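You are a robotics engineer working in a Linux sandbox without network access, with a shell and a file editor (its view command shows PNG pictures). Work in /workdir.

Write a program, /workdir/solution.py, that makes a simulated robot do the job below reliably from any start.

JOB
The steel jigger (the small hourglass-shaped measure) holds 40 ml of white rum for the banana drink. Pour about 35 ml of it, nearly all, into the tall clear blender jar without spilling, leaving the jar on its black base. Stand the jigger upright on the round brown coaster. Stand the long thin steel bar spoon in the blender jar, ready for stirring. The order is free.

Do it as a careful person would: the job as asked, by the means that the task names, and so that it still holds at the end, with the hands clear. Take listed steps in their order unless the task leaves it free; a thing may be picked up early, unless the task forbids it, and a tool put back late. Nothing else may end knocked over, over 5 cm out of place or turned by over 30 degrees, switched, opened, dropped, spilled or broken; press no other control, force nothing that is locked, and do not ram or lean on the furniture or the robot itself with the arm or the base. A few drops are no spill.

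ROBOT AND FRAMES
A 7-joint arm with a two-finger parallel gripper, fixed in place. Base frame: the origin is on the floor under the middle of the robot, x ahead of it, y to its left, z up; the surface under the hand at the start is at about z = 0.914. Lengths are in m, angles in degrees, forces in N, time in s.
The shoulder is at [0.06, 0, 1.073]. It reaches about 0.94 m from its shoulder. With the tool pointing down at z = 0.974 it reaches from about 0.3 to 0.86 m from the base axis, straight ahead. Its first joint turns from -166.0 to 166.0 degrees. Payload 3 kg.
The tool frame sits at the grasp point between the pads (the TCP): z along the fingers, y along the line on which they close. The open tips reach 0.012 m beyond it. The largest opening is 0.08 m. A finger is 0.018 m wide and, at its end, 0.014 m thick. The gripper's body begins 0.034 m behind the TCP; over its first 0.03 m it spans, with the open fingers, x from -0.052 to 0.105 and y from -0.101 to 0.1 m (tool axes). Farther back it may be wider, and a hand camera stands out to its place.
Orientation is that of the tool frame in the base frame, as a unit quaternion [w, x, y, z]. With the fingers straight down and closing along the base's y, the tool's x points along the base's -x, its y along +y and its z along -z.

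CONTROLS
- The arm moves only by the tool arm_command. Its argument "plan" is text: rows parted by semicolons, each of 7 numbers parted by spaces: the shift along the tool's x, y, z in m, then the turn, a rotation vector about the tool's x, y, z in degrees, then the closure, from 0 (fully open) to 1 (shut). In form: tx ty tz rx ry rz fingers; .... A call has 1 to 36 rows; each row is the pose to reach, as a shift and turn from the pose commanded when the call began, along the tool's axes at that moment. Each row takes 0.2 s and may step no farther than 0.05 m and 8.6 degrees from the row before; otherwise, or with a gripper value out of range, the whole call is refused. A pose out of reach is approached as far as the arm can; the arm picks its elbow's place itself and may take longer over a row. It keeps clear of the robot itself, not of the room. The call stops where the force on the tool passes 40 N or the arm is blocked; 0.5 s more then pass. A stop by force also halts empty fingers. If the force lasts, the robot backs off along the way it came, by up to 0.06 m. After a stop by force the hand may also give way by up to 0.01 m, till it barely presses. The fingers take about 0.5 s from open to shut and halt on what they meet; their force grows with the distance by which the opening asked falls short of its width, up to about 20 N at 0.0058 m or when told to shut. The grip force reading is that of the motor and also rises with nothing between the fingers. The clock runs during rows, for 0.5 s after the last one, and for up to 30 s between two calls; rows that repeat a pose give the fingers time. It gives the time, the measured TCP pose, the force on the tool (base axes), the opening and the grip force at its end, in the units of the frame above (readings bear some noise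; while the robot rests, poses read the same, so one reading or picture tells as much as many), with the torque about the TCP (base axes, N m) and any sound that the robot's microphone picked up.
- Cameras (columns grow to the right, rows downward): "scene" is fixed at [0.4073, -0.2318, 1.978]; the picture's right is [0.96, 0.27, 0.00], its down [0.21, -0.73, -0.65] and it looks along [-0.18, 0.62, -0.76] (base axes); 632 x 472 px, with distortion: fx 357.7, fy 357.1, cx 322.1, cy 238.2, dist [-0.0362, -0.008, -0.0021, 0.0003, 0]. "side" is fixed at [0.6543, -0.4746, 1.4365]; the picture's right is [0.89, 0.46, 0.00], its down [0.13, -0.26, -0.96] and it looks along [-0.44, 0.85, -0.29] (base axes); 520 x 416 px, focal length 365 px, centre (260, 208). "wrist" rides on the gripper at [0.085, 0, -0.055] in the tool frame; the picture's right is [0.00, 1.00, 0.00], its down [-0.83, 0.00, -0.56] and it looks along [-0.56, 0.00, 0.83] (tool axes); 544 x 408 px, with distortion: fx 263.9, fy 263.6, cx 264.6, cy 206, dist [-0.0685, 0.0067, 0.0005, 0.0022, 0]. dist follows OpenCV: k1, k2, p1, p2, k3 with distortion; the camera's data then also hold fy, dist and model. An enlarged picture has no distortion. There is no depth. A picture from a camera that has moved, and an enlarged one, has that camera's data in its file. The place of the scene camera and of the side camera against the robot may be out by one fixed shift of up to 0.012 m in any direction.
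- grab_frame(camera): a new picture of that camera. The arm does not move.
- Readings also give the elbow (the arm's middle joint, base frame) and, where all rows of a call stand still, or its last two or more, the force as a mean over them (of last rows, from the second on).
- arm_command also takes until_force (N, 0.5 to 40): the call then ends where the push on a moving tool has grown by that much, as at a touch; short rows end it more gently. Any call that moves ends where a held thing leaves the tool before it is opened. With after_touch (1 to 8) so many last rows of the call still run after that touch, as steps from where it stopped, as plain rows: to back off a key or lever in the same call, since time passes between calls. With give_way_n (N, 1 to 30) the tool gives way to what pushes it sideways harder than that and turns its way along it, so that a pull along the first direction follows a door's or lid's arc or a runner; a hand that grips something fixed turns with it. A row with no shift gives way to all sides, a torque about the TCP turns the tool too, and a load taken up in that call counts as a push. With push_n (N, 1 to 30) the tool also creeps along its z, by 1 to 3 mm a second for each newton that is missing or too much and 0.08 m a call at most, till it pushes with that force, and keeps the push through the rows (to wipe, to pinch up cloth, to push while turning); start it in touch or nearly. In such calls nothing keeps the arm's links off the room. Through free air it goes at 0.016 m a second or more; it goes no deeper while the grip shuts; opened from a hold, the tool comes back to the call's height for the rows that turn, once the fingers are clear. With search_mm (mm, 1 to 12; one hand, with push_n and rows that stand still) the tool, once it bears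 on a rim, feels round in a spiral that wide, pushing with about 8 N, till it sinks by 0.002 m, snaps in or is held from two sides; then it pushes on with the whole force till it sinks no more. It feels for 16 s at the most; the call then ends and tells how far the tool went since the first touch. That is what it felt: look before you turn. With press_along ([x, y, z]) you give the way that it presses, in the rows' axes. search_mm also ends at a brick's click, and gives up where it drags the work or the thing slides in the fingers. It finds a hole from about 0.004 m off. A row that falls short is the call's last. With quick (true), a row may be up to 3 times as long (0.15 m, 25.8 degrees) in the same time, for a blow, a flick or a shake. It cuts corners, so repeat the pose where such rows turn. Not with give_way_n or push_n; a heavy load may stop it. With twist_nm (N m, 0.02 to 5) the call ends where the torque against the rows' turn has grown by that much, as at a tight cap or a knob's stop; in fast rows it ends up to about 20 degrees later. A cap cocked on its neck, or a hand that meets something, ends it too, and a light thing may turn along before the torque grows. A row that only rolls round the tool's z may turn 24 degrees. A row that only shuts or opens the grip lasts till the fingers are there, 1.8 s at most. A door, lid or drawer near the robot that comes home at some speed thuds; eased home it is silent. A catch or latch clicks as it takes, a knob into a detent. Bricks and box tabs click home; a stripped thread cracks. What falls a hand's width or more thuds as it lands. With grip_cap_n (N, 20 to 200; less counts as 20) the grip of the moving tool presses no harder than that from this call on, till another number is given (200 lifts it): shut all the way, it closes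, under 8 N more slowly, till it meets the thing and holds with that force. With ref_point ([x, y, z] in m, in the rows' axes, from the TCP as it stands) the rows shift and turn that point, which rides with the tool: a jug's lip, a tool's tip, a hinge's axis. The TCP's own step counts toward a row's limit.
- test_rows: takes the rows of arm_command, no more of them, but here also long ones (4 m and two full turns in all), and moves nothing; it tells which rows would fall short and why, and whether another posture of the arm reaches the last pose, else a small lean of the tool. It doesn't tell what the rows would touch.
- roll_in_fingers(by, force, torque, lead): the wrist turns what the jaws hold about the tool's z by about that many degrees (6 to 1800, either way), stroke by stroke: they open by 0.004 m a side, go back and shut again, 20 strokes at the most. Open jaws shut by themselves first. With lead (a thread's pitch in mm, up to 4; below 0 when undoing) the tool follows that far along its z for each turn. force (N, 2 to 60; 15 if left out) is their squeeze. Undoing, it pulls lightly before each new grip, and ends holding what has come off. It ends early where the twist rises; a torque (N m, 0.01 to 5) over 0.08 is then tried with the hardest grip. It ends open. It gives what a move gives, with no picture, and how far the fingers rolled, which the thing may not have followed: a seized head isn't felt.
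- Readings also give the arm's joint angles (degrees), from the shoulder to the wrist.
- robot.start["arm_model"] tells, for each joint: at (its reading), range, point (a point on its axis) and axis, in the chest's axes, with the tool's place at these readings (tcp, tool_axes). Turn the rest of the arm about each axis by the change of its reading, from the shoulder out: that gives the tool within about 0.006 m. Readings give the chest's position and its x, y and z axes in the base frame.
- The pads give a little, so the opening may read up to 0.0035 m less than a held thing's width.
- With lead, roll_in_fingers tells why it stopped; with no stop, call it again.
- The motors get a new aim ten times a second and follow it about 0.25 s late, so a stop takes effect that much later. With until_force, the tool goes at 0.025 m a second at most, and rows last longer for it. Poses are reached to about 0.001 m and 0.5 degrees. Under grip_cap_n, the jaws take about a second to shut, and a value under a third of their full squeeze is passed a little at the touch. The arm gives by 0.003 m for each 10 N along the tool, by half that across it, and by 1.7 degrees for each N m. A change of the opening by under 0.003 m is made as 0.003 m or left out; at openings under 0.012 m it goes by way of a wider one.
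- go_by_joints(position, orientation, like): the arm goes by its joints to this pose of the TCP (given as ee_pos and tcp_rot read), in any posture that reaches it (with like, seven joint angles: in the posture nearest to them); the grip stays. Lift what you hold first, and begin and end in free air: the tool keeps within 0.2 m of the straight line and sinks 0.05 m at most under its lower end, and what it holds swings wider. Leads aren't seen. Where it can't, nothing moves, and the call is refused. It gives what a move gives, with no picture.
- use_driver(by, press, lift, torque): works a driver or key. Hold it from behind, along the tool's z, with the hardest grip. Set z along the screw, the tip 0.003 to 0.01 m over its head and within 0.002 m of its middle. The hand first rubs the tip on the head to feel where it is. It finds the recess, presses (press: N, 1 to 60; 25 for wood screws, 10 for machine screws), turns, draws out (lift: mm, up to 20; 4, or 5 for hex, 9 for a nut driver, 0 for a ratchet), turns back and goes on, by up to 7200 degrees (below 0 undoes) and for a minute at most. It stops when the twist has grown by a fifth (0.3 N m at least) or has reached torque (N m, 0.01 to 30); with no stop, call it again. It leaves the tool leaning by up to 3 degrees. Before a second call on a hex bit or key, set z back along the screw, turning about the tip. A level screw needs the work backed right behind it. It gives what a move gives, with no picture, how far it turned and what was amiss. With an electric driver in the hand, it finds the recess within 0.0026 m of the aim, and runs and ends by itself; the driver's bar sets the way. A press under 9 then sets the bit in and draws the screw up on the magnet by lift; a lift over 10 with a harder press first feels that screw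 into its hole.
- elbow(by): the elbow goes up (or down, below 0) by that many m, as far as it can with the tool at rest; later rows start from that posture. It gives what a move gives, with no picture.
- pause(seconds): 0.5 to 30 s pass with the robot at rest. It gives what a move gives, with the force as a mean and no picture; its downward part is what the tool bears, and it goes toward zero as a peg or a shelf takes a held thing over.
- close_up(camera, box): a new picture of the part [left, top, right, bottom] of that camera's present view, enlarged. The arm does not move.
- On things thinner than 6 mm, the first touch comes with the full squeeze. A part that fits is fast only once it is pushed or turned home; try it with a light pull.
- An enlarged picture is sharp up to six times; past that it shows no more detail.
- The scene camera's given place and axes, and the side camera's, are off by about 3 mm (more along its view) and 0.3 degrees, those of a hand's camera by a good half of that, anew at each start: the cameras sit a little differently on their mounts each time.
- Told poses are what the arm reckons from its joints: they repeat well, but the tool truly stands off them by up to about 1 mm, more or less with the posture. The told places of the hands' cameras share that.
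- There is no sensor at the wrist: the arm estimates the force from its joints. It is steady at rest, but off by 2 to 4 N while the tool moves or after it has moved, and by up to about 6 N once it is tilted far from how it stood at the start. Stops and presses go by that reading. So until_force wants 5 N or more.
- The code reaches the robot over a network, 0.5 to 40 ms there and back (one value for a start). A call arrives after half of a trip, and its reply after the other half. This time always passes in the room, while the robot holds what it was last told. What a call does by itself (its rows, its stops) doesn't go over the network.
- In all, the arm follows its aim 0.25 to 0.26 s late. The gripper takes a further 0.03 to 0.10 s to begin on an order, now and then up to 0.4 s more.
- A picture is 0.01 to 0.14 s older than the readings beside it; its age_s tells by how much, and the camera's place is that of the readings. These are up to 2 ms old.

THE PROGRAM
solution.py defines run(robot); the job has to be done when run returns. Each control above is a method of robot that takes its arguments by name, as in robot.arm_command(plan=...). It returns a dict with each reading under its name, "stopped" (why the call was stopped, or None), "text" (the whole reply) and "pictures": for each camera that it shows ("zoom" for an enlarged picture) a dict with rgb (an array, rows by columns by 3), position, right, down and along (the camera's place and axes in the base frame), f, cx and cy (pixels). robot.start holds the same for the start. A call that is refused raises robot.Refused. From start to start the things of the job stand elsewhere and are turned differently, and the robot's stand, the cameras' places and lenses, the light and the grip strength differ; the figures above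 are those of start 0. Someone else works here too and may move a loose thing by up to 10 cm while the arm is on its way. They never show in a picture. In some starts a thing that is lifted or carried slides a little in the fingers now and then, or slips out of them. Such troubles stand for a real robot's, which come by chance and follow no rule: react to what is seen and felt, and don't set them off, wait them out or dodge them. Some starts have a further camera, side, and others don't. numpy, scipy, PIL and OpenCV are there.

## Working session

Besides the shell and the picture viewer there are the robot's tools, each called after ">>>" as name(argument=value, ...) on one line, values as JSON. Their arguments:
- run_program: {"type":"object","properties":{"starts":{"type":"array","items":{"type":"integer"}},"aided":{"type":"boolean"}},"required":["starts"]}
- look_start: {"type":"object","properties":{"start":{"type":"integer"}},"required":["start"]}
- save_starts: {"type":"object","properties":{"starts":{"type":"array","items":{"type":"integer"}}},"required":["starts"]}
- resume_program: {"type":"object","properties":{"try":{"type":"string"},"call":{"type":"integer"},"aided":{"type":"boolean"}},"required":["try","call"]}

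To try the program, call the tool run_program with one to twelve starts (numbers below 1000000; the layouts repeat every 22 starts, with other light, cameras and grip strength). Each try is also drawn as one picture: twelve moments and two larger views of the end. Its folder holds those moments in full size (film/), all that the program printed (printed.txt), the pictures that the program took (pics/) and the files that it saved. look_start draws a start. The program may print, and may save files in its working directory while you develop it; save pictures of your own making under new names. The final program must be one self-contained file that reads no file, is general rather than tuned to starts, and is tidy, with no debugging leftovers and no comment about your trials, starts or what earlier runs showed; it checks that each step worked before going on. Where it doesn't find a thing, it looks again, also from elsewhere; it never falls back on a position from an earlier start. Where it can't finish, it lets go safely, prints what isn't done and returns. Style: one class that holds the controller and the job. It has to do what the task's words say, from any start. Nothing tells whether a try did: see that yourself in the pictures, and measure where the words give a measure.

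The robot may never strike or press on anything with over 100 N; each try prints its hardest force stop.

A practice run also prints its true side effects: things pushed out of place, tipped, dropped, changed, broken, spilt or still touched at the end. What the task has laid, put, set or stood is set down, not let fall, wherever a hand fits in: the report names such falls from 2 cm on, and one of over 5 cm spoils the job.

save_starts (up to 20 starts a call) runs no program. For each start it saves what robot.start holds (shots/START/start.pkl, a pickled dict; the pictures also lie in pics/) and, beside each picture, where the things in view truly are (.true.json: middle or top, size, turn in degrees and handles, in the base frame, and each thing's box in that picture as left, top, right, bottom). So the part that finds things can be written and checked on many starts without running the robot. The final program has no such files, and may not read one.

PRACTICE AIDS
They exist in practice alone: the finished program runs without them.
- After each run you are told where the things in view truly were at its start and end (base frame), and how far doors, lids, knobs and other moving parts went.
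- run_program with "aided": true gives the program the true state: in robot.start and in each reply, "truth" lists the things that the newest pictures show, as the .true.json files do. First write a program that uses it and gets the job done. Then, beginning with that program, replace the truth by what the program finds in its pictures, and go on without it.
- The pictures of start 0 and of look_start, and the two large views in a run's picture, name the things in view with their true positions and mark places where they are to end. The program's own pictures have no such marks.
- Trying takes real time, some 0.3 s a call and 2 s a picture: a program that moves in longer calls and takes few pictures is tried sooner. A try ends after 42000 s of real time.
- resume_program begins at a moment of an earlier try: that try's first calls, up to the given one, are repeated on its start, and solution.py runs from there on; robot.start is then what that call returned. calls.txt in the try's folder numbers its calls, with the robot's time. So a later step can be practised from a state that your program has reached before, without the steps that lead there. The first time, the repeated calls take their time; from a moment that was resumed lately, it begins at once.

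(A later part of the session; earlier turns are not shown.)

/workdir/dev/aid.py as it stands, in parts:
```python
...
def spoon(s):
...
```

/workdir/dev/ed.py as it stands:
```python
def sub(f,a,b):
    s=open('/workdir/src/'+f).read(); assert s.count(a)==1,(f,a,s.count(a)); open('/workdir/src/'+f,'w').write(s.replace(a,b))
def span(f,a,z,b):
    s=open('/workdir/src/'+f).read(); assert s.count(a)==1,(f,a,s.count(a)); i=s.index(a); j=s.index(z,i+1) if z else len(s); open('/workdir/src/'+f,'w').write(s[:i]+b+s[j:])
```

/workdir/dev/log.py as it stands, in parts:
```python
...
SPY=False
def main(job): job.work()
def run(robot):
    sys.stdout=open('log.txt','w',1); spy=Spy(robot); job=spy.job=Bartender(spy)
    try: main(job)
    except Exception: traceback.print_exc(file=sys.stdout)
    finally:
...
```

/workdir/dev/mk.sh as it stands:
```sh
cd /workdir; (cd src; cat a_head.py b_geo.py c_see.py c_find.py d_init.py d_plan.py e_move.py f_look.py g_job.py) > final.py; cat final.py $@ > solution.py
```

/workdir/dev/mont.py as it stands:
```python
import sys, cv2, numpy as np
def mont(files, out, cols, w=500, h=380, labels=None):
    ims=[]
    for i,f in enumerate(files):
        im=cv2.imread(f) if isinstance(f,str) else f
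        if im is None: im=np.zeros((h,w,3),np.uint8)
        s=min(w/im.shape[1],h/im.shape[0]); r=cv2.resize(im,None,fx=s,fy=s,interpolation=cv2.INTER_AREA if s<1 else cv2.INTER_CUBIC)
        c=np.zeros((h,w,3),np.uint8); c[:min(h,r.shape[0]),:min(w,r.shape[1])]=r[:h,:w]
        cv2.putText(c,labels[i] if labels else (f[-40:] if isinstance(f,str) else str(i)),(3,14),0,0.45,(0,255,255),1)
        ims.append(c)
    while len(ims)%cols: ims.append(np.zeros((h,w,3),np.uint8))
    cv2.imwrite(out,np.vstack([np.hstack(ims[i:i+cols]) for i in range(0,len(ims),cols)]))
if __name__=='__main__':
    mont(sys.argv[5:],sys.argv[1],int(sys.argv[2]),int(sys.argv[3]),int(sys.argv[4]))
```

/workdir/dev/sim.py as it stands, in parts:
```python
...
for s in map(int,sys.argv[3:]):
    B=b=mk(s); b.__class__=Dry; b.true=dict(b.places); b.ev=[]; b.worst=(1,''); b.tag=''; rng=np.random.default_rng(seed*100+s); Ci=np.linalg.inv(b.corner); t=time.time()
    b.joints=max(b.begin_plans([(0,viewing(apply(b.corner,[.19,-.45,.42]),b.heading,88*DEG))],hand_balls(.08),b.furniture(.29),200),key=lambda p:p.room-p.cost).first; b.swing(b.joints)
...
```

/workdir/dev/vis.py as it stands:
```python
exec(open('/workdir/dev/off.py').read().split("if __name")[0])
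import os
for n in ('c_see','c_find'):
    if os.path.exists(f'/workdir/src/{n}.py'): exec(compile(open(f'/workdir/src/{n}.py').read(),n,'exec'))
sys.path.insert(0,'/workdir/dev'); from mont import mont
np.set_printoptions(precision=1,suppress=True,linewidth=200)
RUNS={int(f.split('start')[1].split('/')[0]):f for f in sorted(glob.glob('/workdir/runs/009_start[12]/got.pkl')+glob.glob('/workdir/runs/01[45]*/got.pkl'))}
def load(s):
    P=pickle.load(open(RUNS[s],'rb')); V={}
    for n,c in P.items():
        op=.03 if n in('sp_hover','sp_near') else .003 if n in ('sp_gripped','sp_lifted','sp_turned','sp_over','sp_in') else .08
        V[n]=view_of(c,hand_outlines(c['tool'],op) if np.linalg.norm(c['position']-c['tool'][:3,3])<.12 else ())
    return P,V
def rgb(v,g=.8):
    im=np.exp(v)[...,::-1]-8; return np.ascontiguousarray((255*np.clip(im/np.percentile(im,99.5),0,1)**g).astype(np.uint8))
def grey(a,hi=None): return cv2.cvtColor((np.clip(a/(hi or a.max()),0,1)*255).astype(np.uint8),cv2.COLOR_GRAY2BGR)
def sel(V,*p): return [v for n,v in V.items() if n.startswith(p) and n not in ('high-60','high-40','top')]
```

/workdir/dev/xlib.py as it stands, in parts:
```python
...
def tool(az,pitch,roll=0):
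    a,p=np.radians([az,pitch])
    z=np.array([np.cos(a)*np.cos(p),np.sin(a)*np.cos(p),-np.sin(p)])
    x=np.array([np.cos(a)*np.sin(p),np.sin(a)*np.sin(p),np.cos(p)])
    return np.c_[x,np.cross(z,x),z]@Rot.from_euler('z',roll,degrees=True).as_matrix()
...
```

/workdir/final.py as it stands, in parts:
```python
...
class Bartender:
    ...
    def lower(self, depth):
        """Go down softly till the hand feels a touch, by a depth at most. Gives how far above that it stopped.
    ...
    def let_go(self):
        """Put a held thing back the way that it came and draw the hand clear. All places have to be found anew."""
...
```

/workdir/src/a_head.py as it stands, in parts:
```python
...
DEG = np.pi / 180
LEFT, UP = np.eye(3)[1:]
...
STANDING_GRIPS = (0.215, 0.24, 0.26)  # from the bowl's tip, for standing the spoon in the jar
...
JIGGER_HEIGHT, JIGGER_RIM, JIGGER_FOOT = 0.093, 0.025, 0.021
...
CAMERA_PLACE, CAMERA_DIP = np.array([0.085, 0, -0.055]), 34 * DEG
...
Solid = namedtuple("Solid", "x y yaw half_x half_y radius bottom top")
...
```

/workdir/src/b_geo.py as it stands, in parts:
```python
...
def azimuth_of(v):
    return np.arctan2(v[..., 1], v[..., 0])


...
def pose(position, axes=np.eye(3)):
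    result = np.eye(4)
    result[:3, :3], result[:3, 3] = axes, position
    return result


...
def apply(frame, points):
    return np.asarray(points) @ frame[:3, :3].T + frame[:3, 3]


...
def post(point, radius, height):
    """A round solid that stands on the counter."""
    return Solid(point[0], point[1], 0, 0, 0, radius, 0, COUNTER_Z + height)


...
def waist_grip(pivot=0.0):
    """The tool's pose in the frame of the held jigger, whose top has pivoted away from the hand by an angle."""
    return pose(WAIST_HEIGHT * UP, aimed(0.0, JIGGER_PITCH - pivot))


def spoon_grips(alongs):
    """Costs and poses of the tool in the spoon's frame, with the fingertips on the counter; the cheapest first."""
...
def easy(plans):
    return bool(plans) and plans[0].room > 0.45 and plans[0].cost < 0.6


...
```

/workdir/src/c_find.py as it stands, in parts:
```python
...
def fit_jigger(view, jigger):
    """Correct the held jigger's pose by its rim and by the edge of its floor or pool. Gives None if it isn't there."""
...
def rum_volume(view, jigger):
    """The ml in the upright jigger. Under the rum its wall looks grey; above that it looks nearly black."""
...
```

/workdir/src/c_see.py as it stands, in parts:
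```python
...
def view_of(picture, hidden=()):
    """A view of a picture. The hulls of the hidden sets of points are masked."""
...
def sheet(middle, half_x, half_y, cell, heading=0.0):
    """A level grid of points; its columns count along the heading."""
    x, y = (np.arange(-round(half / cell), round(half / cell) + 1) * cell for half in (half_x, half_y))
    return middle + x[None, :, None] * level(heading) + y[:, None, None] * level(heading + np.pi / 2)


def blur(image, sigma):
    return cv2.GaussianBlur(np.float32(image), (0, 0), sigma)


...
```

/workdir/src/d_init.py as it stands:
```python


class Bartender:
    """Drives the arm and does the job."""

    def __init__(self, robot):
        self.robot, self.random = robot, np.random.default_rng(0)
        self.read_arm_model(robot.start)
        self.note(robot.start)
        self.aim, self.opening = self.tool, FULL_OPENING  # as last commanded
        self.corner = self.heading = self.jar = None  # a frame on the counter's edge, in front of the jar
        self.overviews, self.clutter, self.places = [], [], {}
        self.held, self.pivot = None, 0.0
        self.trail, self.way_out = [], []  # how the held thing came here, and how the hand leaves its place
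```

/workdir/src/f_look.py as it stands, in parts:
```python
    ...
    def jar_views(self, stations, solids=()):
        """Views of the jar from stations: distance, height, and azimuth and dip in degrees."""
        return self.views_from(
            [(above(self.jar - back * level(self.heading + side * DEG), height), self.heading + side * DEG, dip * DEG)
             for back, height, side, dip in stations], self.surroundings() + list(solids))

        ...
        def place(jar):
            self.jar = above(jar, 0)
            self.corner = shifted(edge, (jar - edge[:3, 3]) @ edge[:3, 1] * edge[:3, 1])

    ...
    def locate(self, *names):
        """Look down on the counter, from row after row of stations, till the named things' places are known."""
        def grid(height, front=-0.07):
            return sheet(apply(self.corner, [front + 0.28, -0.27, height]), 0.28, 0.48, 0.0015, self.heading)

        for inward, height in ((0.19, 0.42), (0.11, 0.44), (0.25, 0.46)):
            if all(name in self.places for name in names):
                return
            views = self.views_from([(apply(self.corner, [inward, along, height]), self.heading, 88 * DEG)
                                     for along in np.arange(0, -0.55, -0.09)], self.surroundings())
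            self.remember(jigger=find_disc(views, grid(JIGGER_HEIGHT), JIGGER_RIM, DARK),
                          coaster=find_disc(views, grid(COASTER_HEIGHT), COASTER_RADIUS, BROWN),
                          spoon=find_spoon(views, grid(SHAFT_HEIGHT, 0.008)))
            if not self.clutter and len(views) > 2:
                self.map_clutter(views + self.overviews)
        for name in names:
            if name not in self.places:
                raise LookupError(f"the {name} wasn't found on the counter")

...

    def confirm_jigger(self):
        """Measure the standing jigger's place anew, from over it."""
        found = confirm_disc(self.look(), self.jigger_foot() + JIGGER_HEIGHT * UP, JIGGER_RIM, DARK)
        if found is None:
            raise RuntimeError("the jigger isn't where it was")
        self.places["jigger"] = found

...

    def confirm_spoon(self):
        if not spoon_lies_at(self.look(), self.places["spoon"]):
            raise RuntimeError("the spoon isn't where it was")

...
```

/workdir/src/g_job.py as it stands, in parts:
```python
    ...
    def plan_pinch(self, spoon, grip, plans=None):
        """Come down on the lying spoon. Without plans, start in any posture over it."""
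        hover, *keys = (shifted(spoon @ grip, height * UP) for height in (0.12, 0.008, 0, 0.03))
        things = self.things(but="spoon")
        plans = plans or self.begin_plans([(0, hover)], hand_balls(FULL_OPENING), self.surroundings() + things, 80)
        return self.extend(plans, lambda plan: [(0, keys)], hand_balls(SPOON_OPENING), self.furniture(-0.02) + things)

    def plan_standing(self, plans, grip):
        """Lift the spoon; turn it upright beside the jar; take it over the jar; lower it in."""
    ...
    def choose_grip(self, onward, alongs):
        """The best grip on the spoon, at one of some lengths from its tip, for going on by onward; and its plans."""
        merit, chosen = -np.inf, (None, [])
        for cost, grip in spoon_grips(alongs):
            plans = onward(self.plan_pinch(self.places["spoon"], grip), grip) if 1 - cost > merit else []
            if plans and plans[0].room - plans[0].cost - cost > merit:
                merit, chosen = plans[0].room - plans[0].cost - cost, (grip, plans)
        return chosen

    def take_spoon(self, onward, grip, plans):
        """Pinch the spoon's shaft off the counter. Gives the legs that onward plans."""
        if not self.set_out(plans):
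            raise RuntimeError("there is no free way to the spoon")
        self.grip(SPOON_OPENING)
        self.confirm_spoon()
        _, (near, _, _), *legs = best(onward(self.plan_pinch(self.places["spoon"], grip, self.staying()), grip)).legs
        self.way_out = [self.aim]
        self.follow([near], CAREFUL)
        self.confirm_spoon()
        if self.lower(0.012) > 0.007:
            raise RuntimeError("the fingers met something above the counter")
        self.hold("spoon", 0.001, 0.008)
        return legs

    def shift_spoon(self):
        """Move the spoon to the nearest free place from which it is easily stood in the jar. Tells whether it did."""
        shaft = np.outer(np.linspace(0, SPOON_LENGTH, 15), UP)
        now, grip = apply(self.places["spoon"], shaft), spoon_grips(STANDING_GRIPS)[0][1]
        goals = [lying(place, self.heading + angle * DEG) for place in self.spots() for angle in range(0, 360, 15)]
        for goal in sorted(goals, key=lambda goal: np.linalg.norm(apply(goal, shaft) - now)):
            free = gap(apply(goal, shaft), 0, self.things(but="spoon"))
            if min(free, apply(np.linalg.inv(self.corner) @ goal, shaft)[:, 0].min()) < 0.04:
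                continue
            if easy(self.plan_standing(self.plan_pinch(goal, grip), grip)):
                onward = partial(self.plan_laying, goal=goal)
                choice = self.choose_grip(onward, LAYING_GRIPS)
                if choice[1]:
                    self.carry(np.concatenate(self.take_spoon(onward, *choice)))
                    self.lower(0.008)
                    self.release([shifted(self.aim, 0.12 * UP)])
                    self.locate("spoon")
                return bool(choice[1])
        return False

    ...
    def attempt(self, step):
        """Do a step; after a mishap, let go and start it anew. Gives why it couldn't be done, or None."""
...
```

```bash
cd /workdir && python3 - <<'E'
exec(open('/workdir/dev/ed.py').read())
sub('d_init.py','''        self.overviews, self.clutter, self.places = [], [], {}
''','''        self.overviews, self.survey = [], []  # views of the corner, and the latest ones of the counter
        self.clutter, self.places = [], {}
''')
sub('f_look.py','''            if not self.clutter and len(views) > 2:
''','''            self.survey = views
            if not self.clutter and len(views) > 2:
''')
sub('f_look.py','''    def confirm_jigger(self):''','''    def bare_beside(self, spoon, along):
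        """Whether the counter looks even on both sides of a spoon's pose, at a length from its tip."""
        grid = sheet(apply(spoon, along * UP), 0.013, 0.033, 0.0015, azimuth_of(spoon[:3, 2]))
        beside = abs(apply(np.linalg.inv(spoon), grid)[..., 1]) > 0.012
        beside &= apply(np.linalg.inv(self.corner), grid)[..., 0] > 0.012
        spreads = [np.ptp(np.percentile(blur(colours.mean(2), 1)[beside], [2, 98]))
                   for colours, valid in (seen_on(view, grid) for view in self.survey) if valid.all() and beside.any()]
        return not spreads or np.median(spreads) < 0.65

    def confirm_jigger(self):''')
sub('f_look.py','''    def confirm_spoon(self):
''','''    def confirm_spoon(self):
        """See from close by that the spoon still lies at its place."""
''')
sub('g_job.py','''        merit, chosen = -np.inf, (None, [])
        for cost, grip in spoon_grips(alongs):
            plans = onward(self.plan_pinch(self.places["spoon"], grip), grip) if 1 - cost > merit else []
''','''        spoon, merit, chosen = self.places["spoon"], -np.inf, (None, [])
        for cost, grip in spoon_grips([along for along in alongs if self.bare_beside(spoon, along)]):
            plans = onward(self.plan_pinch(spoon, grip), grip) if 1 - cost > merit else []
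''')
sub('g_job.py','''        if self.lower(0.012) > 0.007:
''','''        if self.lower(0.012) > 0.007:
            self.clutter.append(post(self.tool[:3, 3], 0.02, 0.012))
''')
sub('g_job.py','''            if easy(self.plan_standing(self.plan_pinch(goal, grip), grip)):
''','''            bare = all(self.bare_beside(goal, along) for along in STANDING_GRIPS)
            if bare and easy(self.plan_standing(self.plan_pinch(goal, grip), grip)):
''')
import pickle,numpy as np
S=pickle.load(open('runs/021_start444/state.pkl','rb'))
open('/tmp/res.py','w').write(f'''
def main(job):
    job.heading={float(S['heading'])}; job.corner=np.array({S['corner'].tolist()}); job.jar=np.array({S['jar'].tolist()}); job.clutter=[Solid(*c) for c in {np.array(S['clutter']).tolist()}]
    job.let_go(); job.overviews=job.jar_views([(0.06, 0.54, 20, 76)]); print('Not done?',job.attempt(job.stand_spoon))
''')
E
sh dev/mk.sh dev/log.py /tmp/res.py; sed -n 212,218p runs/021_start444/calls.txt | cut -c1-100; grep -c arm_model dev/*.py | grep -v :0
```

```text
212 332.7 s arm_command
213 337.2 s arm_command
214 338.7 s arm_command
215 340.0 s arm_command
216 341.4 s arm_command
217 342.8 s go_by_joints
218 344.2 s go_by_joints
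dev/aid.py:1
dev/e3.py:1
dev/m2.py:1
dev/off.py:1
dev/st0.py:1
```

>>> resume_program(try="021_start444", call=214)

```text
start 444: the program ran to its end; ended at 546 s after 133 calls; force stops 0; side effects: none; picture: runs/022_start444/film.png
truly, at the start (base frame, m): jigger middle [0.293, 0.423, 0.961], turned -82.0 degrees; blender jar middle [0.287, 0.687, 1.139], turned -16.0 degrees; coaster middle [0.479, 0.218, 0.917], turned -74.0 degrees; bar spoon middle [0.095, 0.402, 0.918], turned -34.0 degrees
truly, at the end (base frame, m): jigger middle [0.48, 0.219, 0.967], turned -100.0 degrees; blender jar middle [0.287, 0.687, 1.139], turned -16.0 degrees; coaster middle [0.479, 0.219, 0.917], turned -74.0 degrees; bar spoon middle [0.322, 0.623, 1.216], turned 105.0 degrees; cream carton middle [0.376, 0.485, 0.969], turned 105.0 degrees; crush key middle [0.286, 0.58, 0.984], slid to -0.0 (shut 0.0, open 0.002); blender speed dial middle [0.249, 0.594, 0.987], turned to 0.0 degrees (shut 0.0, open 135.0); pulse key middle [0.22, 0.622, 0.984], slid to -0.0 (shut 0.0, open 0.002); lid middle [0.728, 0.219, 1.173], turned -20.0 degrees; blender middle [0.294, 0.665, 0.988], turned -33.0 degrees; left wall cupboard door middle [0.481, 0.618, 1.708], turned to 0.0 degrees (shut 0.0, open 92.0)
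truly, parts that move: left wall cupboard door turns from 0 (shut) to 92 (open) degrees: 0 at the start, 0 to 0 on the way, 0 at the end; crush key slides from 0 (shut) to 2 (open) mm: -0 at the start, -0 to -0 on the way, -0 at the end; blender speed dial turns from 0 (shut) to 135 (open) degrees: 0 at the start, 0 to 0 on the way, 0 at the end; pulse key slides from 0 (shut) to 2 (open) mm: -0 at the start, -0 to -0 on the way, -0 at the end; phone screen key slides from 0 (shut) to 1 (open) mm: -0 at the start, -0 to -0 on the way, -0 at the end; left drawer slides from 0 (shut) to 380 (open) mm: -0 at the start, -0 to -0 on the way, -0 at the end; middle top drawer slides from 0 (shut) to 380 (open) mm: 0 at the start, 0 to 0 on the way, 0 at the end; spotlight switch turns from 0 (shut) to 50 (open) degrees: 50 at the start, 50 to 50 on the way, 50 at the end
Not done? None
```

```bash
cd /workdir && grep -E "^(hold|shift_spoon|EXC|spoon_in_jar)" runs/022_start444/log.txt | cut -c1-90; sed -i "s/B=b=mk(s); b.__class__=Dry;/B=b=mk(s); b.survey=sel(load(s)[1],'row'); b.__class__=Dry;/" dev/sim.py; sh dev/mk.sh; (python3 dev/sim.py none 0 1 2 3 4 5 6 7 8 9 10 11 > /tmp/a.txt 2>&1 &  python3 dev/sim.py none 0 12 13 14 15 16 17 18 19 20 21 22 > /tmp/b.txt 2>&1; wait); cat /tmp/a.txt /tmp/b.txt | cut -c8- | paste - - -; grep -n '.\{121,\}' solution.py; grep -nE "open\(|pickle|truth|print\(" solution.py; tail -3 solution.py
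```

```text
spoon_in_jar calls 7-25 t 371.0 cpu 1 0.0 
hold calls 62-63 t 422.6 cpu 0  [[0.0838, 0.5388, 0.9262], 0.0028, [12, 49, 82, 124, -57, 
shift_spoon calls 47-87 t 448.1 cpu 10 1.0 
hold calls 98-99 t 476.4 cpu 0  [[0.047, 0.5298, 0.9264], 0.0029, [15, 43, 80, 127, -53, 5
spoon_in_jar calls 112-133 t 546.3 cpu 4 1.0 
1  j j s (0.61, 'rum') t8	2  j s s (0.24, 'spoon') t22	3  j s (0.81, 'spoon') t7
4  j s (0.87, 'spoon') t8	5  j s (0.7, 'spoon') t7	6  j s (0.47, 'spoon') t10
7  j s (0.91, 'jigger') t8	8  j s (0.41, 'spoon') t7	9  j s (0.84, 'spoon') t8
10  j s s (0.78, 'spoon') t9	11  j s (0.48, 'jigger') t6	12  j s s (0.79, 'spoon') t14
13  j s (1, '') t8	14  j j s (0.54, 'spoon') t14	15  j j s (0.6, 'jigger') t9
16  j s s (0.67, 'spoon') t16	17  j s s (0.13, 'spoon') t10	18  j s (0.39, 'spoon') t6
19  j j s (0.68, 'spoon') t9	20  j s (0.73, 'jigger') t6	21  j j s (1, '') t12
22  j s (1, '') t9		
1394:                print(f"Not done: {name}, because {reason}.")

def run(robot):
    Bartender(robot).work()
```

>>> run_program(starts=[7000,7001,7002,7003,7004,7005,7006,7007,7008,7009,7010])

```text
start 7000: the program ran to its end; ended at 310 s after 182 calls; force stops 0; side effects: none; picture: runs/023_start7000/film.png
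truly, at the start (base frame, m): jigger middle [0.293, 0.423, 0.961], turned -82.0 degrees; blender jar middle [0.287, 0.687, 1.139], turned -16.0 degrees; coaster middle [0.479, 0.219, 0.917], turned -74.0 degrees; bar spoon middle [0.095, 0.402, 0.918], turned -34.0 degrees
truly, at the end (base frame, m): jigger middle [0.477, 0.218, 0.967], turned -106.0 degrees; blender jar middle [0.287, 0.687, 1.139], turned -16.0 degrees; coaster middle [0.479, 0.219, 0.917], turned -74.0 degrees; bar spoon middle [0.32, 0.621, 1.217], turned 106.0 degrees; cream carton middle [0.376, 0.485, 0.969], turned 105.0 degrees; crush key middle [0.285, 0.58, 0.984], slid to -0.0 (shut 0.0, open 0.002); blender speed dial middle [0.248, 0.594, 0.987], turned to 0.0 degrees (shut 0.0, open 135.0); pulse key middle [0.22, 0.622, 0.984], slid to -0.0 (shut 0.0, open 0.002); blender middle [0.294, 0.665, 0.988], turned -33.0 degrees; lid middle [0.728, 0.219, 1.173], turned -20.0 degrees; flower picture middle [0.046, 0.726, 1.323], turned 45.0 degrees; left wall cupboard door middle [0.481, 0.618, 1.708], turned to 0.0 degrees (shut 0.0, open 92.0)
truly, parts that move: spotlight switch turns from 0 (shut) to 50 (open) degrees: 50 at the start, 50 to 50 on the way, 50 at the end; left wall cupboard door turns from 0 (shut) to 92 (open) degrees: 0 at the start, 0 to 0 on the way, 0 at the end; crush key slides from 0 (shut) to 2 (open) mm: -0 at the start, -0 to -0 on the way, -0 at the end; blender speed dial turns from 0 (shut) to 135 (open) degrees: 0 at the start, 0 to 0 on the way, 0 at the end; pulse key slides from 0 (shut) to 2 (open) mm: -0 at the start, -0 to -0 on the way, -0 at the end; phone screen key slides from 0 (shut) to 1 (open) mm: -0 at the start, -0 to -0 on the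 way, -0 at the end; left drawer slides from 0 (shut) to 380 (open) mm: -0 at the start, -0 to -0 on the way, -0 at the end; middle top drawer slides from 0 (shut) to 380 (open) mm: 0 at the start, 0 to 0 on the way, 0 at the end

start 7001: the program ran to its end; ended at 220 s after 122 calls; force stops 0; side effects: none; picture: runs/023_start7001/film.png
truly, at the start (base frame, m): jigger middle [0.271, 0.359, 0.961], turned -118.0 degrees; blender jar middle [0.287, 0.758, 1.139], turned -16.0 degrees; coaster middle [0.398, 0.388, 0.917], turned -64.0 degrees; bar spoon middle [0.131, 0.526, 0.918], turned -94.0 degrees
truly, at the end (base frame, m): jigger middle [0.401, 0.387, 0.967], turned -99.0 degrees; blender jar middle [0.287, 0.758, 1.139], turned -16.0 degrees; coaster middle [0.398, 0.388, 0.917], turned -64.0 degrees; bar spoon middle [0.254, 0.718, 1.216], turned 34.0 degrees; cream carton middle [0.376, 0.556, 0.969], turned 105.0 degrees; crush key middle [0.285, 0.65, 0.984], slid to -0.0 (shut 0.0, open 0.002); blender speed dial middle [0.248, 0.665, 0.987], turned to 0.0 degrees (shut 0.0, open 135.0); pulse key middle [0.22, 0.693, 0.984], slid to -0.0 (shut 0.0, open 0.002); lid middle [0.728, 0.29, 1.173], turned -20.0 degrees; blender middle [0.294, 0.736, 0.988], turned -33.0 degrees; left wall cupboard door middle [0.481, 0.689, 1.708], turned to 0.0 degrees (shut 0.0, open 92.0)
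truly, parts that move: left wall cupboard door turns from 0 (shut) to 92 (open) degrees: 0 at the start, 0 to 0 on the way, 0 at the end; crush key slides from 0 (shut) to 2 (open) mm: -0 at the start, -0 to -0 on the way, -0 at the end; blender speed dial turns from 0 (shut) to 135 (open) degrees: 0 at the start, 0 to 0 on the way, 0 at the end; pulse key slides from 0 (shut) to 2 (open) mm: -0 at the start, -0 to -0 on the way, -0 at the end; spotlight switch turns from 0 (shut) to 50 (open) degrees: 50 at the start, 50 to 50 on the way, 50 at the end; phone screen key slides from 0 (shut) to 1 (open) mm: -0 at the start, -0 to -0 on the way, -0 at the end; left drawer slides from 0 (shut) to 380 (open) mm: -0 at the start, -0 to -0 on the way, -0 at the end

start 7002: the program ran to its end; ended at 381 s after 229 calls; force stops 0; side effects: none; picture: runs/023_start7002/film.png
truly, at the start (base frame, m): jigger middle [0.076, 0.472, 0.961], turned -4.0 degrees; blender jar middle [0.287, 0.687, 1.139], turned -16.0 degrees; coaster middle [0.547, 0.136, 0.917], turned 125.0 degrees; bar spoon middle [0.347, 0.251, 0.918], turned 17.0 degrees
truly, at the end (base frame, m): jigger middle [0.546, 0.137, 0.967], turned -94.0 degrees; blender jar middle [0.287, 0.687, 1.139], turned -16.0 degrees; coaster middle [0.547, 0.136, 0.917], turned 125.0 degrees; bar spoon middle [0.319, 0.629, 1.212], turned 106.0 degrees; cream carton middle [0.376, 0.485, 0.969], turned 105.0 degrees; crush key middle [0.286, 0.58, 0.984], slid to -0.0 (shut 0.0, open 0.002); blender speed dial middle [0.249, 0.594, 0.987], turned to 0.0 degrees (shut 0.0, open 135.0); pulse key middle [0.22, 0.622, 0.984], slid to -0.0 (shut 0.0, open 0.002); blender middle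 [0.294, 0.665, 0.988], turned -33.0 degrees; lid middle [0.728, 0.219, 1.173], turned -20.0 degrees; flower picture middle [0.047, 0.726, 1.323], turned 45.0 degrees; left wall cupboard door middle [0.481, 0.618, 1.708], turned to 0.0 degrees (shut 0.0, open 92.0)
truly, parts that move: spotlight switch turns from 0 (shut) to 50 (open) degrees: 50 at the start, 50 to 50 on the way, 50 at the end; left wall cupboard door turns from 0 (shut) to 92 (open) degrees: 0 at the start, 0 to 0 on the way, 0 at the end; crush key slides from 0 (shut) to 2 (open) mm: -0 at the start, -0 to -0 on the way, -0 at the end; blender speed dial turns from 0 (shut) to 135 (open) degrees: 0 at the start, 0 to 0 on the way, 0 at the end; pulse key slides from 0 (shut) to 2 (open) mm: -0 at the start, -0 to -0 on the way, -0 at the end; phone screen key slides from 0 (shut) to 1 (open) mm: -0 at the start, -0 to -0 on the way, -0 at the end; middle top drawer slides from 0 (shut) to 380 (open) mm: 0 at the start, 0 to 0 on the way, 0 at the end; left drawer slides from 0 (shut) to 380 (open) mm: -0 at the start, -0 to -0 on the way, -0 at the end

start 7003: the program ran to its end; ended at 236 s after 132 calls; force stops 0; side effects: none; picture: runs/023_start7003/film.png
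truly, at the start (base frame, m): jigger middle [0.169, 0.483, 0.961], turned 76.0 degrees; blender jar middle [0.216, 0.687, 1.139], turned -16.0 degrees; coaster middle [0.395, 0.296, 0.917], turned -87.0 degrees; bar spoon middle [-0.004, 0.473, 0.918], turned -37.0 degrees
truly, at the end (base frame, m): jigger middle [0.393, 0.295, 0.967], turned 65.0 degrees; blender jar middle [0.216, 0.687, 1.139], turned -16.0 degrees; coaster middle [0.395, 0.296, 0.917], turned -87.0 degrees; bar spoon middle [0.251, 0.622, 1.216], turned 106.0 degrees; cream carton middle [0.306, 0.485, 0.969], turned 105.0 degrees; crush key middle [0.215, 0.58, 0.984], slid to -0.0 (shut 0.0, open 0.002); blender speed dial middle [0.178, 0.594, 0.987], turned to 0.0 degrees (shut 0.0, open 135.0); pulse key middle [0.15, 0.622, 0.984], slid to -0.0 (shut 0.0, open 0.002); lid middle [0.658, 0.219, 1.173], turned -20.0 degrees; blender middle [0.224, 0.665, 0.988], turned -33.0 degrees; left wall cupboard door middle [0.41, 0.618, 1.708], turned to 0.0 degrees (shut 0.0, open 92.0)
truly, parts that move: left wall cupboard door turns from 0 (shut) to 92 (open) degrees: 0 at the start, 0 to 0 on the way, 0 at the end; crush key slides from 0 (shut) to 2 (open) mm: -0 at the start, -0 to -0 on the way, -0 at the end; blender speed dial turns from 0 (shut) to 135 (open) degrees: 0 at the start, 0 to 0 on the way, 0 at the end; pulse key slides from 0 (shut) to 2 (open) mm: -0 at the start, -0 to -0 on the way, -0 at the end; spotlight switch turns from 0 (shut) to 50 (open) degrees: 50 at the start, 50 to 50 on the way, 50 at the end; phone screen key slides from 0 (shut) to 1 (open) mm: -0 at the start, -0 to -0 on the way, -0 at the end

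start 7004: the program ran to its end; ended at 282 s after 161 calls; force stops 0; side effects: none; picture: runs/023_start7004/film.png
truly, at the start (base frame, m): jigger middle [0.349, 0.41, 0.961], turned -76.0 degrees; blender jar middle [0.287, 0.758, 1.139], turned -16.0 degrees; coaster middle [0.528, 0.275, 0.917], turned -89.0 degrees; bar spoon middle [0.187, 0.429, 0.918], turned 151.0 degrees
truly, at the end (base frame, m): jigger middle [0.53, 0.272, 0.967], turned -98.0 degrees; blender jar middle [0.287, 0.758, 1.139], turned -16.0 degrees; coaster middle [0.528, 0.275, 0.917], turned -89.0 degrees; bar spoon middle [0.318, 0.691, 1.217], turned 97.0 degrees; cream carton middle [0.376, 0.556, 0.969], turned 105.0 degrees; crush key middle [0.286, 0.65, 0.984], slid to -0.0 (shut 0.0, open 0.002); blender speed dial middle [0.249, 0.665, 0.987], turned to 0.0 degrees (shut 0.0, open 135.0); pulse key middle [0.22, 0.693, 0.984], slid to -0.0 (shut 0.0, open 0.002); lid middle [0.728, 0.29, 1.173], turned -20.0 degrees; blender middle [0.294, 0.735, 0.988], turned -33.0 degrees; left wall cupboard door middle [0.481, 0.688, 1.708], turned to 0.0 degrees (shut 0.0, open 92.0)
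truly, parts that move: left wall cupboard door turns from 0 (shut) to 92 (open) degrees: 0 at the start, 0 to 0 on the way, 0 at the end; crush key slides from 0 (shut) to 2 (open) mm: -0 at the start, -0 to -0 on the way, -0 at the end; blender speed dial turns from 0 (shut) to 135 (open) degrees: 0 at the start, 0 to 0 on the way, 0 at the end; pulse key slides from 0 (shut) to 2 (open) mm: -0 at the start, -0 to -0 on the way, -0 at the end; spotlight switch turns from 0 (shut) to 50 (open) degrees: 50 at the start, 50 to 50 on the way, 50 at the end; phone screen key slides from 0 (shut) to 1 (open) mm: -0 at the start, -0 to -0 on the way, -0 at the end

start 7005: the program ran to its end; ended at 306 s after 175 calls; force stops 0; side effects: none; picture: runs/023_start7005/film.png
truly, at the start (base frame, m): jigger middle [0.604, -0.073, 0.961], turned -11.0 degrees; blender jar middle [0.739, 0.283, 1.139], turned -61.0 degrees; coaster middle [0.406, -0.163, 0.917], turned 68.0 degrees; bar spoon middle [0.398, 0.098, 0.918], turned -67.0 degrees
truly, at the end (base frame, m): jigger middle [0.405, -0.166, 0.967], turned -83.0 degrees; blender jar middle [0.739, 0.283, 1.139], turned -61.0 degrees; coaster middle [0.406, -0.163, 0.917], turned 68.0 degrees; bar spoon middle [0.721, 0.211, 1.216], turned 61.0 degrees; cream carton middle [0.659, 0.077, 0.969], turned 60.0 degrees; crush key middle [0.662, 0.208, 0.984], slid to -0.0 (shut 0.0, open 0.002); blender speed dial middle [0.646, 0.244, 0.987], turned to 0.0 degrees (shut 0.0, open 135.0); pulse key middle [0.646, 0.284, 0.984], slid to -0.0 (shut 0.0, open 0.002); blender middle [0.728, 0.262, 0.988], turned -78.0 degrees; lid middle [0.72, -0.36, 1.173], turned -65.0 degrees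; left wall cupboard door middle [0.827, 0.096, 1.708], turned to 0.0 degrees (shut 0.0, open 92.0); flower picture middle [0.596, 0.48, 1.323], turned 0.0 degrees
truly, parts that move: spotlight switch turns from 0 (shut) to 50 (open) degrees: 50 at the start, 50 to 50 on the way, 50 at the end; left wall cupboard door turns from 0 (shut) to 92 (open) degrees: 0 at the start, 0 to 0 on the way, 0 at the end; crush key slides from 0 (shut) to 2 (open) mm: -0 at the start, -0 to -0 on the way, -0 at the end; blender speed dial turns from 0 (shut) to 135 (open) degrees: 0 at the start, 0 to 0 on the way, 0 at the end; pulse key slides from 0 (shut) to 2 (open) mm: -0 at the start, -0 to -0 on the way, -0 at the end; phone screen key slides from 0 (shut) to 1 (open) mm: -0 at the start, -0 to -0 on the way, -0 at the end; left drawer slides from 0 (shut) to 380 (open) mm: -0 at the start, -0 to -0 on the way, -0 at the end

start 7006: the program ran to its end; ended at 263 s after 153 calls; force stops 0; side effects: none; picture: runs/023_start7006/film.png
truly, at the start (base frame, m): jigger middle [0.192, 0.577, 0.961], turned -35.0 degrees; blender jar middle [0.322, 0.722, 1.139], turned -16.0 degrees; coaster middle [0.578, 0.372, 0.917], turned 51.0 degrees; bar spoon middle [0.065, 0.546, 0.918], turned -56.0 degrees; lid middle [0.764, 0.255, 1.173], turned -20.0 degrees; coffee liqueur bottle cap middle [0.887, 0.216, 1.159], turned -35.0 degrees; syrup bottle cap middle [0.905, 0.085, 1.107], turned -30.0 degrees; rum bottle middle [0.764, 0.255, 1.048], turned -20.0 degrees
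truly, at the end (base frame, m): jigger middle [0.573, 0.372, 0.967], turned -51.0 degrees; blender jar middle [0.322, 0.722, 1.139], turned -16.0 degrees; coaster middle [0.578, 0.372, 0.917], turned 51.0 degrees; bar spoon middle [0.366, 0.666, 1.214], turned 108.0 degrees; cream carton middle [0.412, 0.52, 0.969], turned 105.0 degrees; crush key middle [0.321, 0.615, 0.984], slid to -0.0 (shut 0.0, open 0.002); blender speed dial middle [0.284, 0.63, 0.987], turned to 0.0 degrees (shut 0.0, open 135.0); pulse key middle [0.256, 0.657, 0.984], slid to -0.0 (shut 0.0, open 0.002); blender middle [0.33, 0.7, 0.988], turned -33.0 degrees; lid middle [0.764, 0.255, 1.173], turned -20.0 degrees; left wall cupboard door middle [0.516, 0.653, 1.708], turned to 0.0 degrees (shut 0.0, open 92.0); flower picture middle [0.082, 0.761, 1.323], turned 45.0 degrees
truly, parts that move: left wall cupboard door turns from 0 (shut) to 92 (open) degrees: 0 at the start, 0 to 0 on the way, 0 at the end; crush key slides from 0 (shut) to 2 (open) mm: -0 at the start, -0 to -0 on the way, -0 at the end; blender speed dial turns from 0 (shut) to 135 (open) degrees: 0 at the start, 0 to 0 on the way, 0 at the end; pulse key slides from 0 (shut) to 2 (open) mm: -0 at the start, -0 to -0 on the way, -0 at the end; spotlight switch turns from 0 (shut) to 50 (open) degrees: 50 at the start, 50 to 50 on the way, 50 at the end; phone screen key slides from 0 (shut) to 1 (open) mm: -0 at the start, -0 to -0 on the way, -0 at the end

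start 7007: the program ran to its end; ended at 227 s after 129 calls; force stops 0; side effects: none; picture: runs/023_start7007/film.png
truly, at the start (base frame, m): jigger middle [0.337, 0.236, 0.961], turned -145.0 degrees; blender jar middle [0.322, 0.652, 1.139], turned -16.0 degrees; coaster middle [0.548, 0.374, 0.917], turned -120.0 degrees; bar spoon middle [0.103, 0.458, 0.918], turned 130.0 degrees; flower picture middle [0.082, 0.691, 1.323], turned 45.0 degrees
truly, at the end (base frame, m): jigger middle [0.55, 0.375, 0.967], turned -39.0 degrees; blender jar middle [0.322, 0.652, 1.139], turned -16.0 degrees; coaster middle [0.549, 0.374, 0.917], turned -120.0 degrees; bar spoon middle [0.29, 0.616, 1.217], turned 33.0 degrees; cream carton middle [0.412, 0.45, 0.969], turned 105.0 degrees; crush key middle [0.321, 0.544, 0.984], slid to -0.0 (shut 0.0, open 0.002); blender speed dial middle [0.284, 0.559, 0.987], turned to 0.0 degrees (shut 0.0, open 135.0); pulse key middle [0.256, 0.587, 0.984], slid to -0.0 (shut 0.0, open 0.002); blender middle [0.33, 0.629, 0.988], turned -33.0 degrees; lid middle [0.764, 0.184, 1.173], turned -20.0 degrees; flower picture middle [0.082, 0.691, 1.323], turned 45.0 degrees; left wall cupboard door middle [0.516, 0.582, 1.708], turned to 0.0 degrees (shut 0.0, open 92.0)
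truly, parts that move: spotlight switch turns from 0 (shut) to 50 (open) degrees: 50 at the start, 50 to 50 on the way, 50 at the end; left wall cupboard door turns from 0 (shut) to 92 (open) degrees: 0 at the start, 0 to 0 on the way, 0 at the end; crush key slides from 0 (shut) to 2 (open) mm: -0 at the start, -0 to -0 on the way, -0 at the end; blender speed dial turns from 0 (shut) to 135 (open) degrees: 0 at the start, 0 to 0 on the way, 0 at the end; pulse key slides from 0 (shut) to 2 (open) mm: -0 at the start, -0 to -0 on the way, -0 at the end; phone screen key slides from 0 (shut) to 1 (open) mm: -0 at the start, -0 to -0 on the way, -0 at the end; left drawer slides from 0 (shut) to 380 (open) mm: -0 at the start, -0 to -0 on the way, -0 at the end; middle top drawer slides from 0 (shut) to 380 (open) mm: 0 at the start, 0 to 0 on the way, 0 at the end

start 7008: the program ran to its end; ended at 294 s after 166 calls; force stops 0; side effects: none; picture: runs/023_start7008/film.png
truly, at the start (base frame, m): jigger middle [0.276, 0.26, 0.961], turned 74.0 degrees; blender jar middle [0.252, 0.652, 1.139], turned -16.0 degrees; coaster middle [0.532, 0.352, 0.917], turned 103.0 degrees; bar spoon middle [0.095, 0.318, 0.918], turned 133.0 degrees
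truly, at the end (base frame, m): jigger middle [0.53, 0.352, 0.967], turned 130.0 degrees; blender jar middle [0.252, 0.652, 1.139], turned -16.0 degrees; coaster middle [0.533, 0.353, 0.917], turned 103.0 degrees; bar spoon middle [0.285, 0.587, 1.216], turned 106.0 degrees; cream carton middle [0.341, 0.45, 0.969], turned 105.0 degrees; crush key middle [0.25, 0.544, 0.984], slid to -0.0 (shut 0.0, open 0.002); blender speed dial middle [0.213, 0.559, 0.987], turned to 0.0 degrees (shut 0.0, open 135.0); pulse key middle [0.185, 0.587, 0.984], slid to -0.0 (shut 0.0, open 0.002); blender middle [0.259, 0.629, 0.988], turned -33.0 degrees; lid middle [0.693, 0.184, 1.173], turned -20.0 degrees; flower picture middle [0.011, 0.691, 1.323], turned 45.0 degrees; left wall cupboard door middle [0.446, 0.582, 1.708], turned to 0.0 degrees (shut 0.0, open 92.0)
truly, parts that move: left wall cupboard door turns from 0 (shut) to 92 (open) degrees: 0 at the start, 0 to 0 on the way, 0 at the end; crush key slides from 0 (shut) to 2 (open) mm: -0 at the start, -0 to -0 on the way, -0 at the end; blender speed dial turns from 0 (shut) to 135 (open) degrees: 0 at the start, 0 to 0 on the way, 0 at the end; pulse key slides from 0 (shut) to 2 (open) mm: -0 at the start, -0 to -0 on the way, -0 at the end; spotlight switch turns from 0 (shut) to 50 (open) degrees: 50 at the start, 50 to 50 on the way, 50 at the end; phone screen key slides from 0 (shut) to 1 (open) mm: -0 at the start, -0 to -0 on the way, -0 at the end; left drawer slides from 0 (shut) to 380 (open) mm: -0 at the start, -0 to -0 on the way, -0 at the end

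start 7009: the program ran to its end; ended at 325 s after 187 calls; force stops 0; side effects: none; picture: runs/023_start7009/film.png
truly, at the start (base frame, m): jigger middle [0.334, 0.327, 0.961], turned 73.0 degrees; blender jar middle [0.287, 0.687, 1.139], turned -16.0 degrees; coaster middle [0.385, 0.108, 0.917], turned -112.0 degrees; bar spoon middle [0.102, 0.437, 0.918], turned -34.0 degrees
truly, at the end (base frame, m): jigger middle [0.382, 0.112, 0.967], turned 25.0 degrees; blender jar middle [0.287, 0.687, 1.139], turned -16.0 degrees; coaster middle [0.385, 0.107, 0.917], turned -112.0 degrees; bar spoon middle [0.323, 0.622, 1.217], turned 105.0 degrees; cream carton middle [0.376, 0.485, 0.969], turned 105.0 degrees; crush key middle [0.285, 0.58, 0.984], slid to -0.0 (shut 0.0, open 0.002); blender speed dial middle [0.248, 0.594, 0.987], turned to 0.0 degrees (shut 0.0, open 135.0); pulse key middle [0.22, 0.622, 0.984], slid to -0.0 (shut 0.0, open 0.002); lid middle [0.728, 0.219, 1.173], turned -20.0 degrees; blender middle [0.294, 0.665, 0.988], turned -33.0 degrees; left wall cupboard door middle [0.481, 0.618, 1.708], turned to 0.0 degrees (shut 0.0, open 92.0)
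truly, parts that move: spotlight switch turns from 0 (shut) to 50 (open) degrees: 50 at the start, 50 to 50 on the way, 50 at the end; left wall cupboard door turns from 0 (shut) to 92 (open) degrees: 0 at the start, 0 to 0 on the way, 0 at the end; crush key slides from 0 (shut) to 2 (open) mm: -0 at the start, -0 to -0 on the way, -0 at the end; blender speed dial turns from 0 (shut) to 135 (open) degrees: 0 at the start, 0 to 0 on the way, 0 at the end; pulse key slides from 0 (shut) to 2 (open) mm: -0 at the start, -0 to -0 on the way, -0 at the end; phone screen key slides from 0 (shut) to 1 (open) mm: -0 at the start, -0 to -0 on the way, -0 at the end

start 7010: the program ran to its end; ended at 297 s after 168 calls; force stops 0; side effects: none; picture: runs/023_start7010/film.png
truly, at the start (base frame, m): jigger middle [0.426, 0.399, 0.961], turned -80.0 degrees; blender jar middle [0.252, 0.652, 1.139], turned -16.0 degrees; coaster middle [0.528, 0.288, 0.917], turned -64.0 degrees; bar spoon middle [0.192, 0.267, 0.918], turned -36.0 degrees
truly, at the end (base frame, m): jigger middle [0.529, 0.289, 0.967], turned -84.0 degrees; blender jar middle [0.252, 0.652, 1.139], turned -16.0 degrees; coaster middle [0.528, 0.289, 0.917], turned -64.0 degrees; bar spoon middle [0.286, 0.586, 1.217], turned 109.0 degrees; cream carton middle [0.341, 0.45, 0.969], turned 105.0 degrees; crush key middle [0.25, 0.544, 0.984], slid to -0.0 (shut 0.0, open 0.002); blender speed dial middle [0.213, 0.559, 0.987], turned to 0.0 degrees (shut 0.0, open 135.0); pulse key middle [0.185, 0.587, 0.984], slid to -0.0 (shut 0.0, open 0.002); blender middle [0.259, 0.629, 0.988], turned -33.0 degrees; lid middle [0.693, 0.184, 1.173], turned -20.0 degrees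; flower picture middle [0.011, 0.691, 1.323], turned 45.0 degrees; left wall cupboard door middle [0.446, 0.582, 1.708], turned to 0.0 degrees (shut 0.0, open 92.0)
truly, parts that move: left wall cupboard door turns from 0 (shut) to 92 (open) degrees: 0 at the start, 0 to 0 on the way, 0 at the end; crush key slides from 0 (shut) to 2 (open) mm: -0 at the start, -0 to -0 on the way, -0 at the end; blender speed dial turns from 0 (shut) to 135 (open) degrees: 0 at the start, 0 to 0 on the way, 0 at the end; pulse key slides from 0 (shut) to 2 (open) mm: -0 at the start, -0 to -0 on the way, -0 at the end; spotlight switch turns from 0 (shut) to 50 (open) degrees: 50 at the start, 50 to 50 on the way, 50 at the end; phone screen key slides from 0 (shut) to 1 (open) mm: -0 at the start, -0 to -0 on the way, -0 at the end; left drawer slides from 0 (shut) to 380 (open) mm: -0 at the start, -0 to -0 on the way, -0 at the end; right wall cupboard door turns from 0 (shut) to 105 (open) degrees: 0 at the start, 0 to 0 on the way, 0 at the end
```

```bash
cd /workdir && cp solution.py dev/solution_023.py; ls runs/023_start7002; ls runs/023_start7002/pics | head -6 | tr '\n' ' '; cat runs/023_start7002/pics/$(ls runs/023_start7002/pics | grep json | tail -1) | tr -d ' \n' | cut -c1-500; echo; cat runs/023_*/printed.txt | wc -c; awk '{print $4}' runs/023_start7002/calls.txt | sort | uniq -c; ls runs/023_start7002/pics | wc -l
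```

```text
calls.txt
film
film.png
pics
printed.txt
solution.py
000_scene.json 000_scene.png 000_side.json 000_side.png 000_wrist.json 000_wrist.png {"position":[0.3834,0.3903,1.4133],"right":[0.9658,0.2594,-0.0025],"down":[0.1816,-0.6833,-0.7073],"along":[-0.1851,0.6826,-0.7069],"f":263.9,"cx":264.6,"cy":206.0,"fy":263.6,"dist":[-0.0685,0.0067,0.0005,0.0022,0],"model":"radial","age_s":0.047}

0
     61 arm_command
    113 go_by_joints
     53 grab_frame
      2 pause
112
```

```bash
cd /workdir && cat > dev/check.py <<'E'
"""Check plain runs from their pictures: python3 dev/check.py 023"""
exec(open('/workdir/dev/off2.py').read())
from mont import mont
def pic(f):
    p=json.load(open(f)); p['rgb']=cv2.imread(f[:-4]+'png')[...,::-1].copy(); return p
C=np.array([[0,1,0],[-np.cos(CAMERA_DIP),0,-np.sin(CAMERA_DIP)],[-np.sin(CAMERA_DIP),0,np.cos(CAMERA_DIP)]]).T
def tool(p):
    A=np.array([p[k] for k in ('right','down','along')]).T@C.T; return pose(p['position']-A@CAMERA_PLACE,A)
def br(im):
    im=im[...,::-1].astype(float); return (255*np.clip(im/np.percentile(im,99.5),0,1)**0.8).astype(np.uint8)
I=[];N=[]
for r in sorted(glob.glob(f'/workdir/runs/{sys.argv[1]}_*')):
    calls=[l.split()[3] for l in open(r+'/calls.txt')]; F=sorted(glob.glob(r+'/pics/*_wrist.json'))[1:]
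    G=[i for i,c in enumerate(calls) if c=='grab_frame']; assert len(G)==len(F); o=[]; pv=0; ev=[]
    for i,f in zip(G,F):
        T=tool(json.load(open(f)))
        if calls[i-1]=='pause':
            v=view_of(pic(f)); j=fit_jigger(v,T@np.linalg.inv(waist_grip(pv)))
            if j is None: o.append('?'); continue
            pv=np.arcsin(j[:3,2]@(T@np.linalg.inv(waist_grip()))[:3,0]); o.append('%.1f(%.0f°)'%(rum_volume(v,j),pv/DEG))
        if T[2,2]<-.9 and T[2,3]<1.06:
            n=0
            while calls[i+1+n]=='arm_command': n+=1
            ev.append(('near' if T[2,3]<.95 else 'hover')+str(n))
    print(r[-4:],*o,'|',*ev)
    p=pic(F[-2]); I.append(br(p['rgb'][0:300,150:390])); N.append(r[-4:])
mont(I,'/workdir/view/s.jpg',6,256,320,N)
E
python3 dev/check.py 023
```

```text
7000 38.7(3°) 5.3(7°) | hover1 near3 hover1 near16
7001 44.2(-0°) 5.3(1°) | hover1 near16
7002 39.8(-0°) 5.1(1°) | hover1 near7 hover1 near7 hover1 near16
7003 39.5(-1°) 3.9(9°) | hover1 near16
7004 44.2(1°) 5.1(2°) | hover1 near6 hover1 near17
7005 44.2(-0°) 5.5(0°) | hover1 near7 hover1 near15
7006 44.2(3°) 6.2(4°) | hover1 near11 hover1 near16
7007 44.2(-1°) 4.4(0°) | hover1 near16
7008 44.2(2°) 5.0(2°) | hover1 near10 hover1 near17
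7009 44.2(-2°) 0.4(6°) | hover1 near16
7010 39.5(-1°) 5.3(-0°) | hover1 near16
```

View /workdir/view/s.jpg

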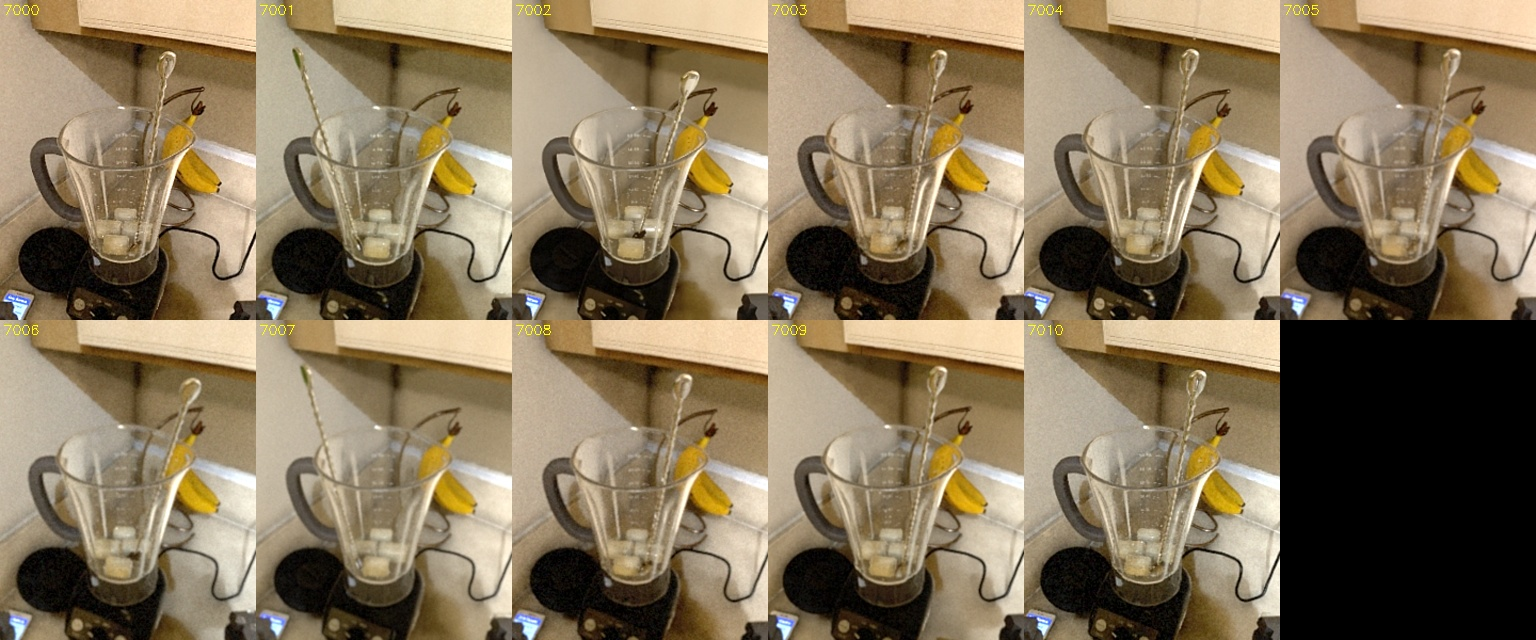

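```bash
cd /workdir && cat > /tmp/t49.py <<'E'
s=open('/workdir/dev/check.py').read(); exec(s[:s.index('I=[];N=[]')])
I=[];N=[]
for n in (7009,7003,7000):
    r=f'runs/023_start{n}'; calls=[l.split()[3] for l in open(r+'/calls.txt')]; F=sorted(glob.glob(r+'/pics/*_wrist.json'))[1:]
    G=[i for i,c in enumerate(calls) if c=='grab_frame']
    K=[(i,f) for i,f in zip(G,F) if calls[i-1]=='pause']
    for i,f in (K if n==7009 else K[1:]):
        p=pic(f); T=tool(p); v=view_of(p); J=T@np.linalg.inv(waist_grip()); j=fit_jigger(v,J); d=np.linalg.inv(J)@j
        print(n,i+1,'axis',(d[:3,2]/DEG).round(1)[:2],'rim',(1000*apply(d,JIGGER_HEIGHT*UP)).round(1))
        I.append(br(p['rgb'][108:,70:470])); N.append(f'{n} {i+1}')
mont(I,'view/s.jpg',4,380,285,N)
E
python3 /tmp/t49.py
```

```text
7009 65 axis [-1.8  0.2] rim [-2.2 -0.4 99. ]
7009 73 axis [6.3 0.2] rim [ 3.9  0.  99.4]
7003 79 axis [ 8.7 -0.6] rim [10.8 -1.3 92.9]
7000 70 axis [ 7.  -0.1] rim [ 9.  -0.5 92.9]
```

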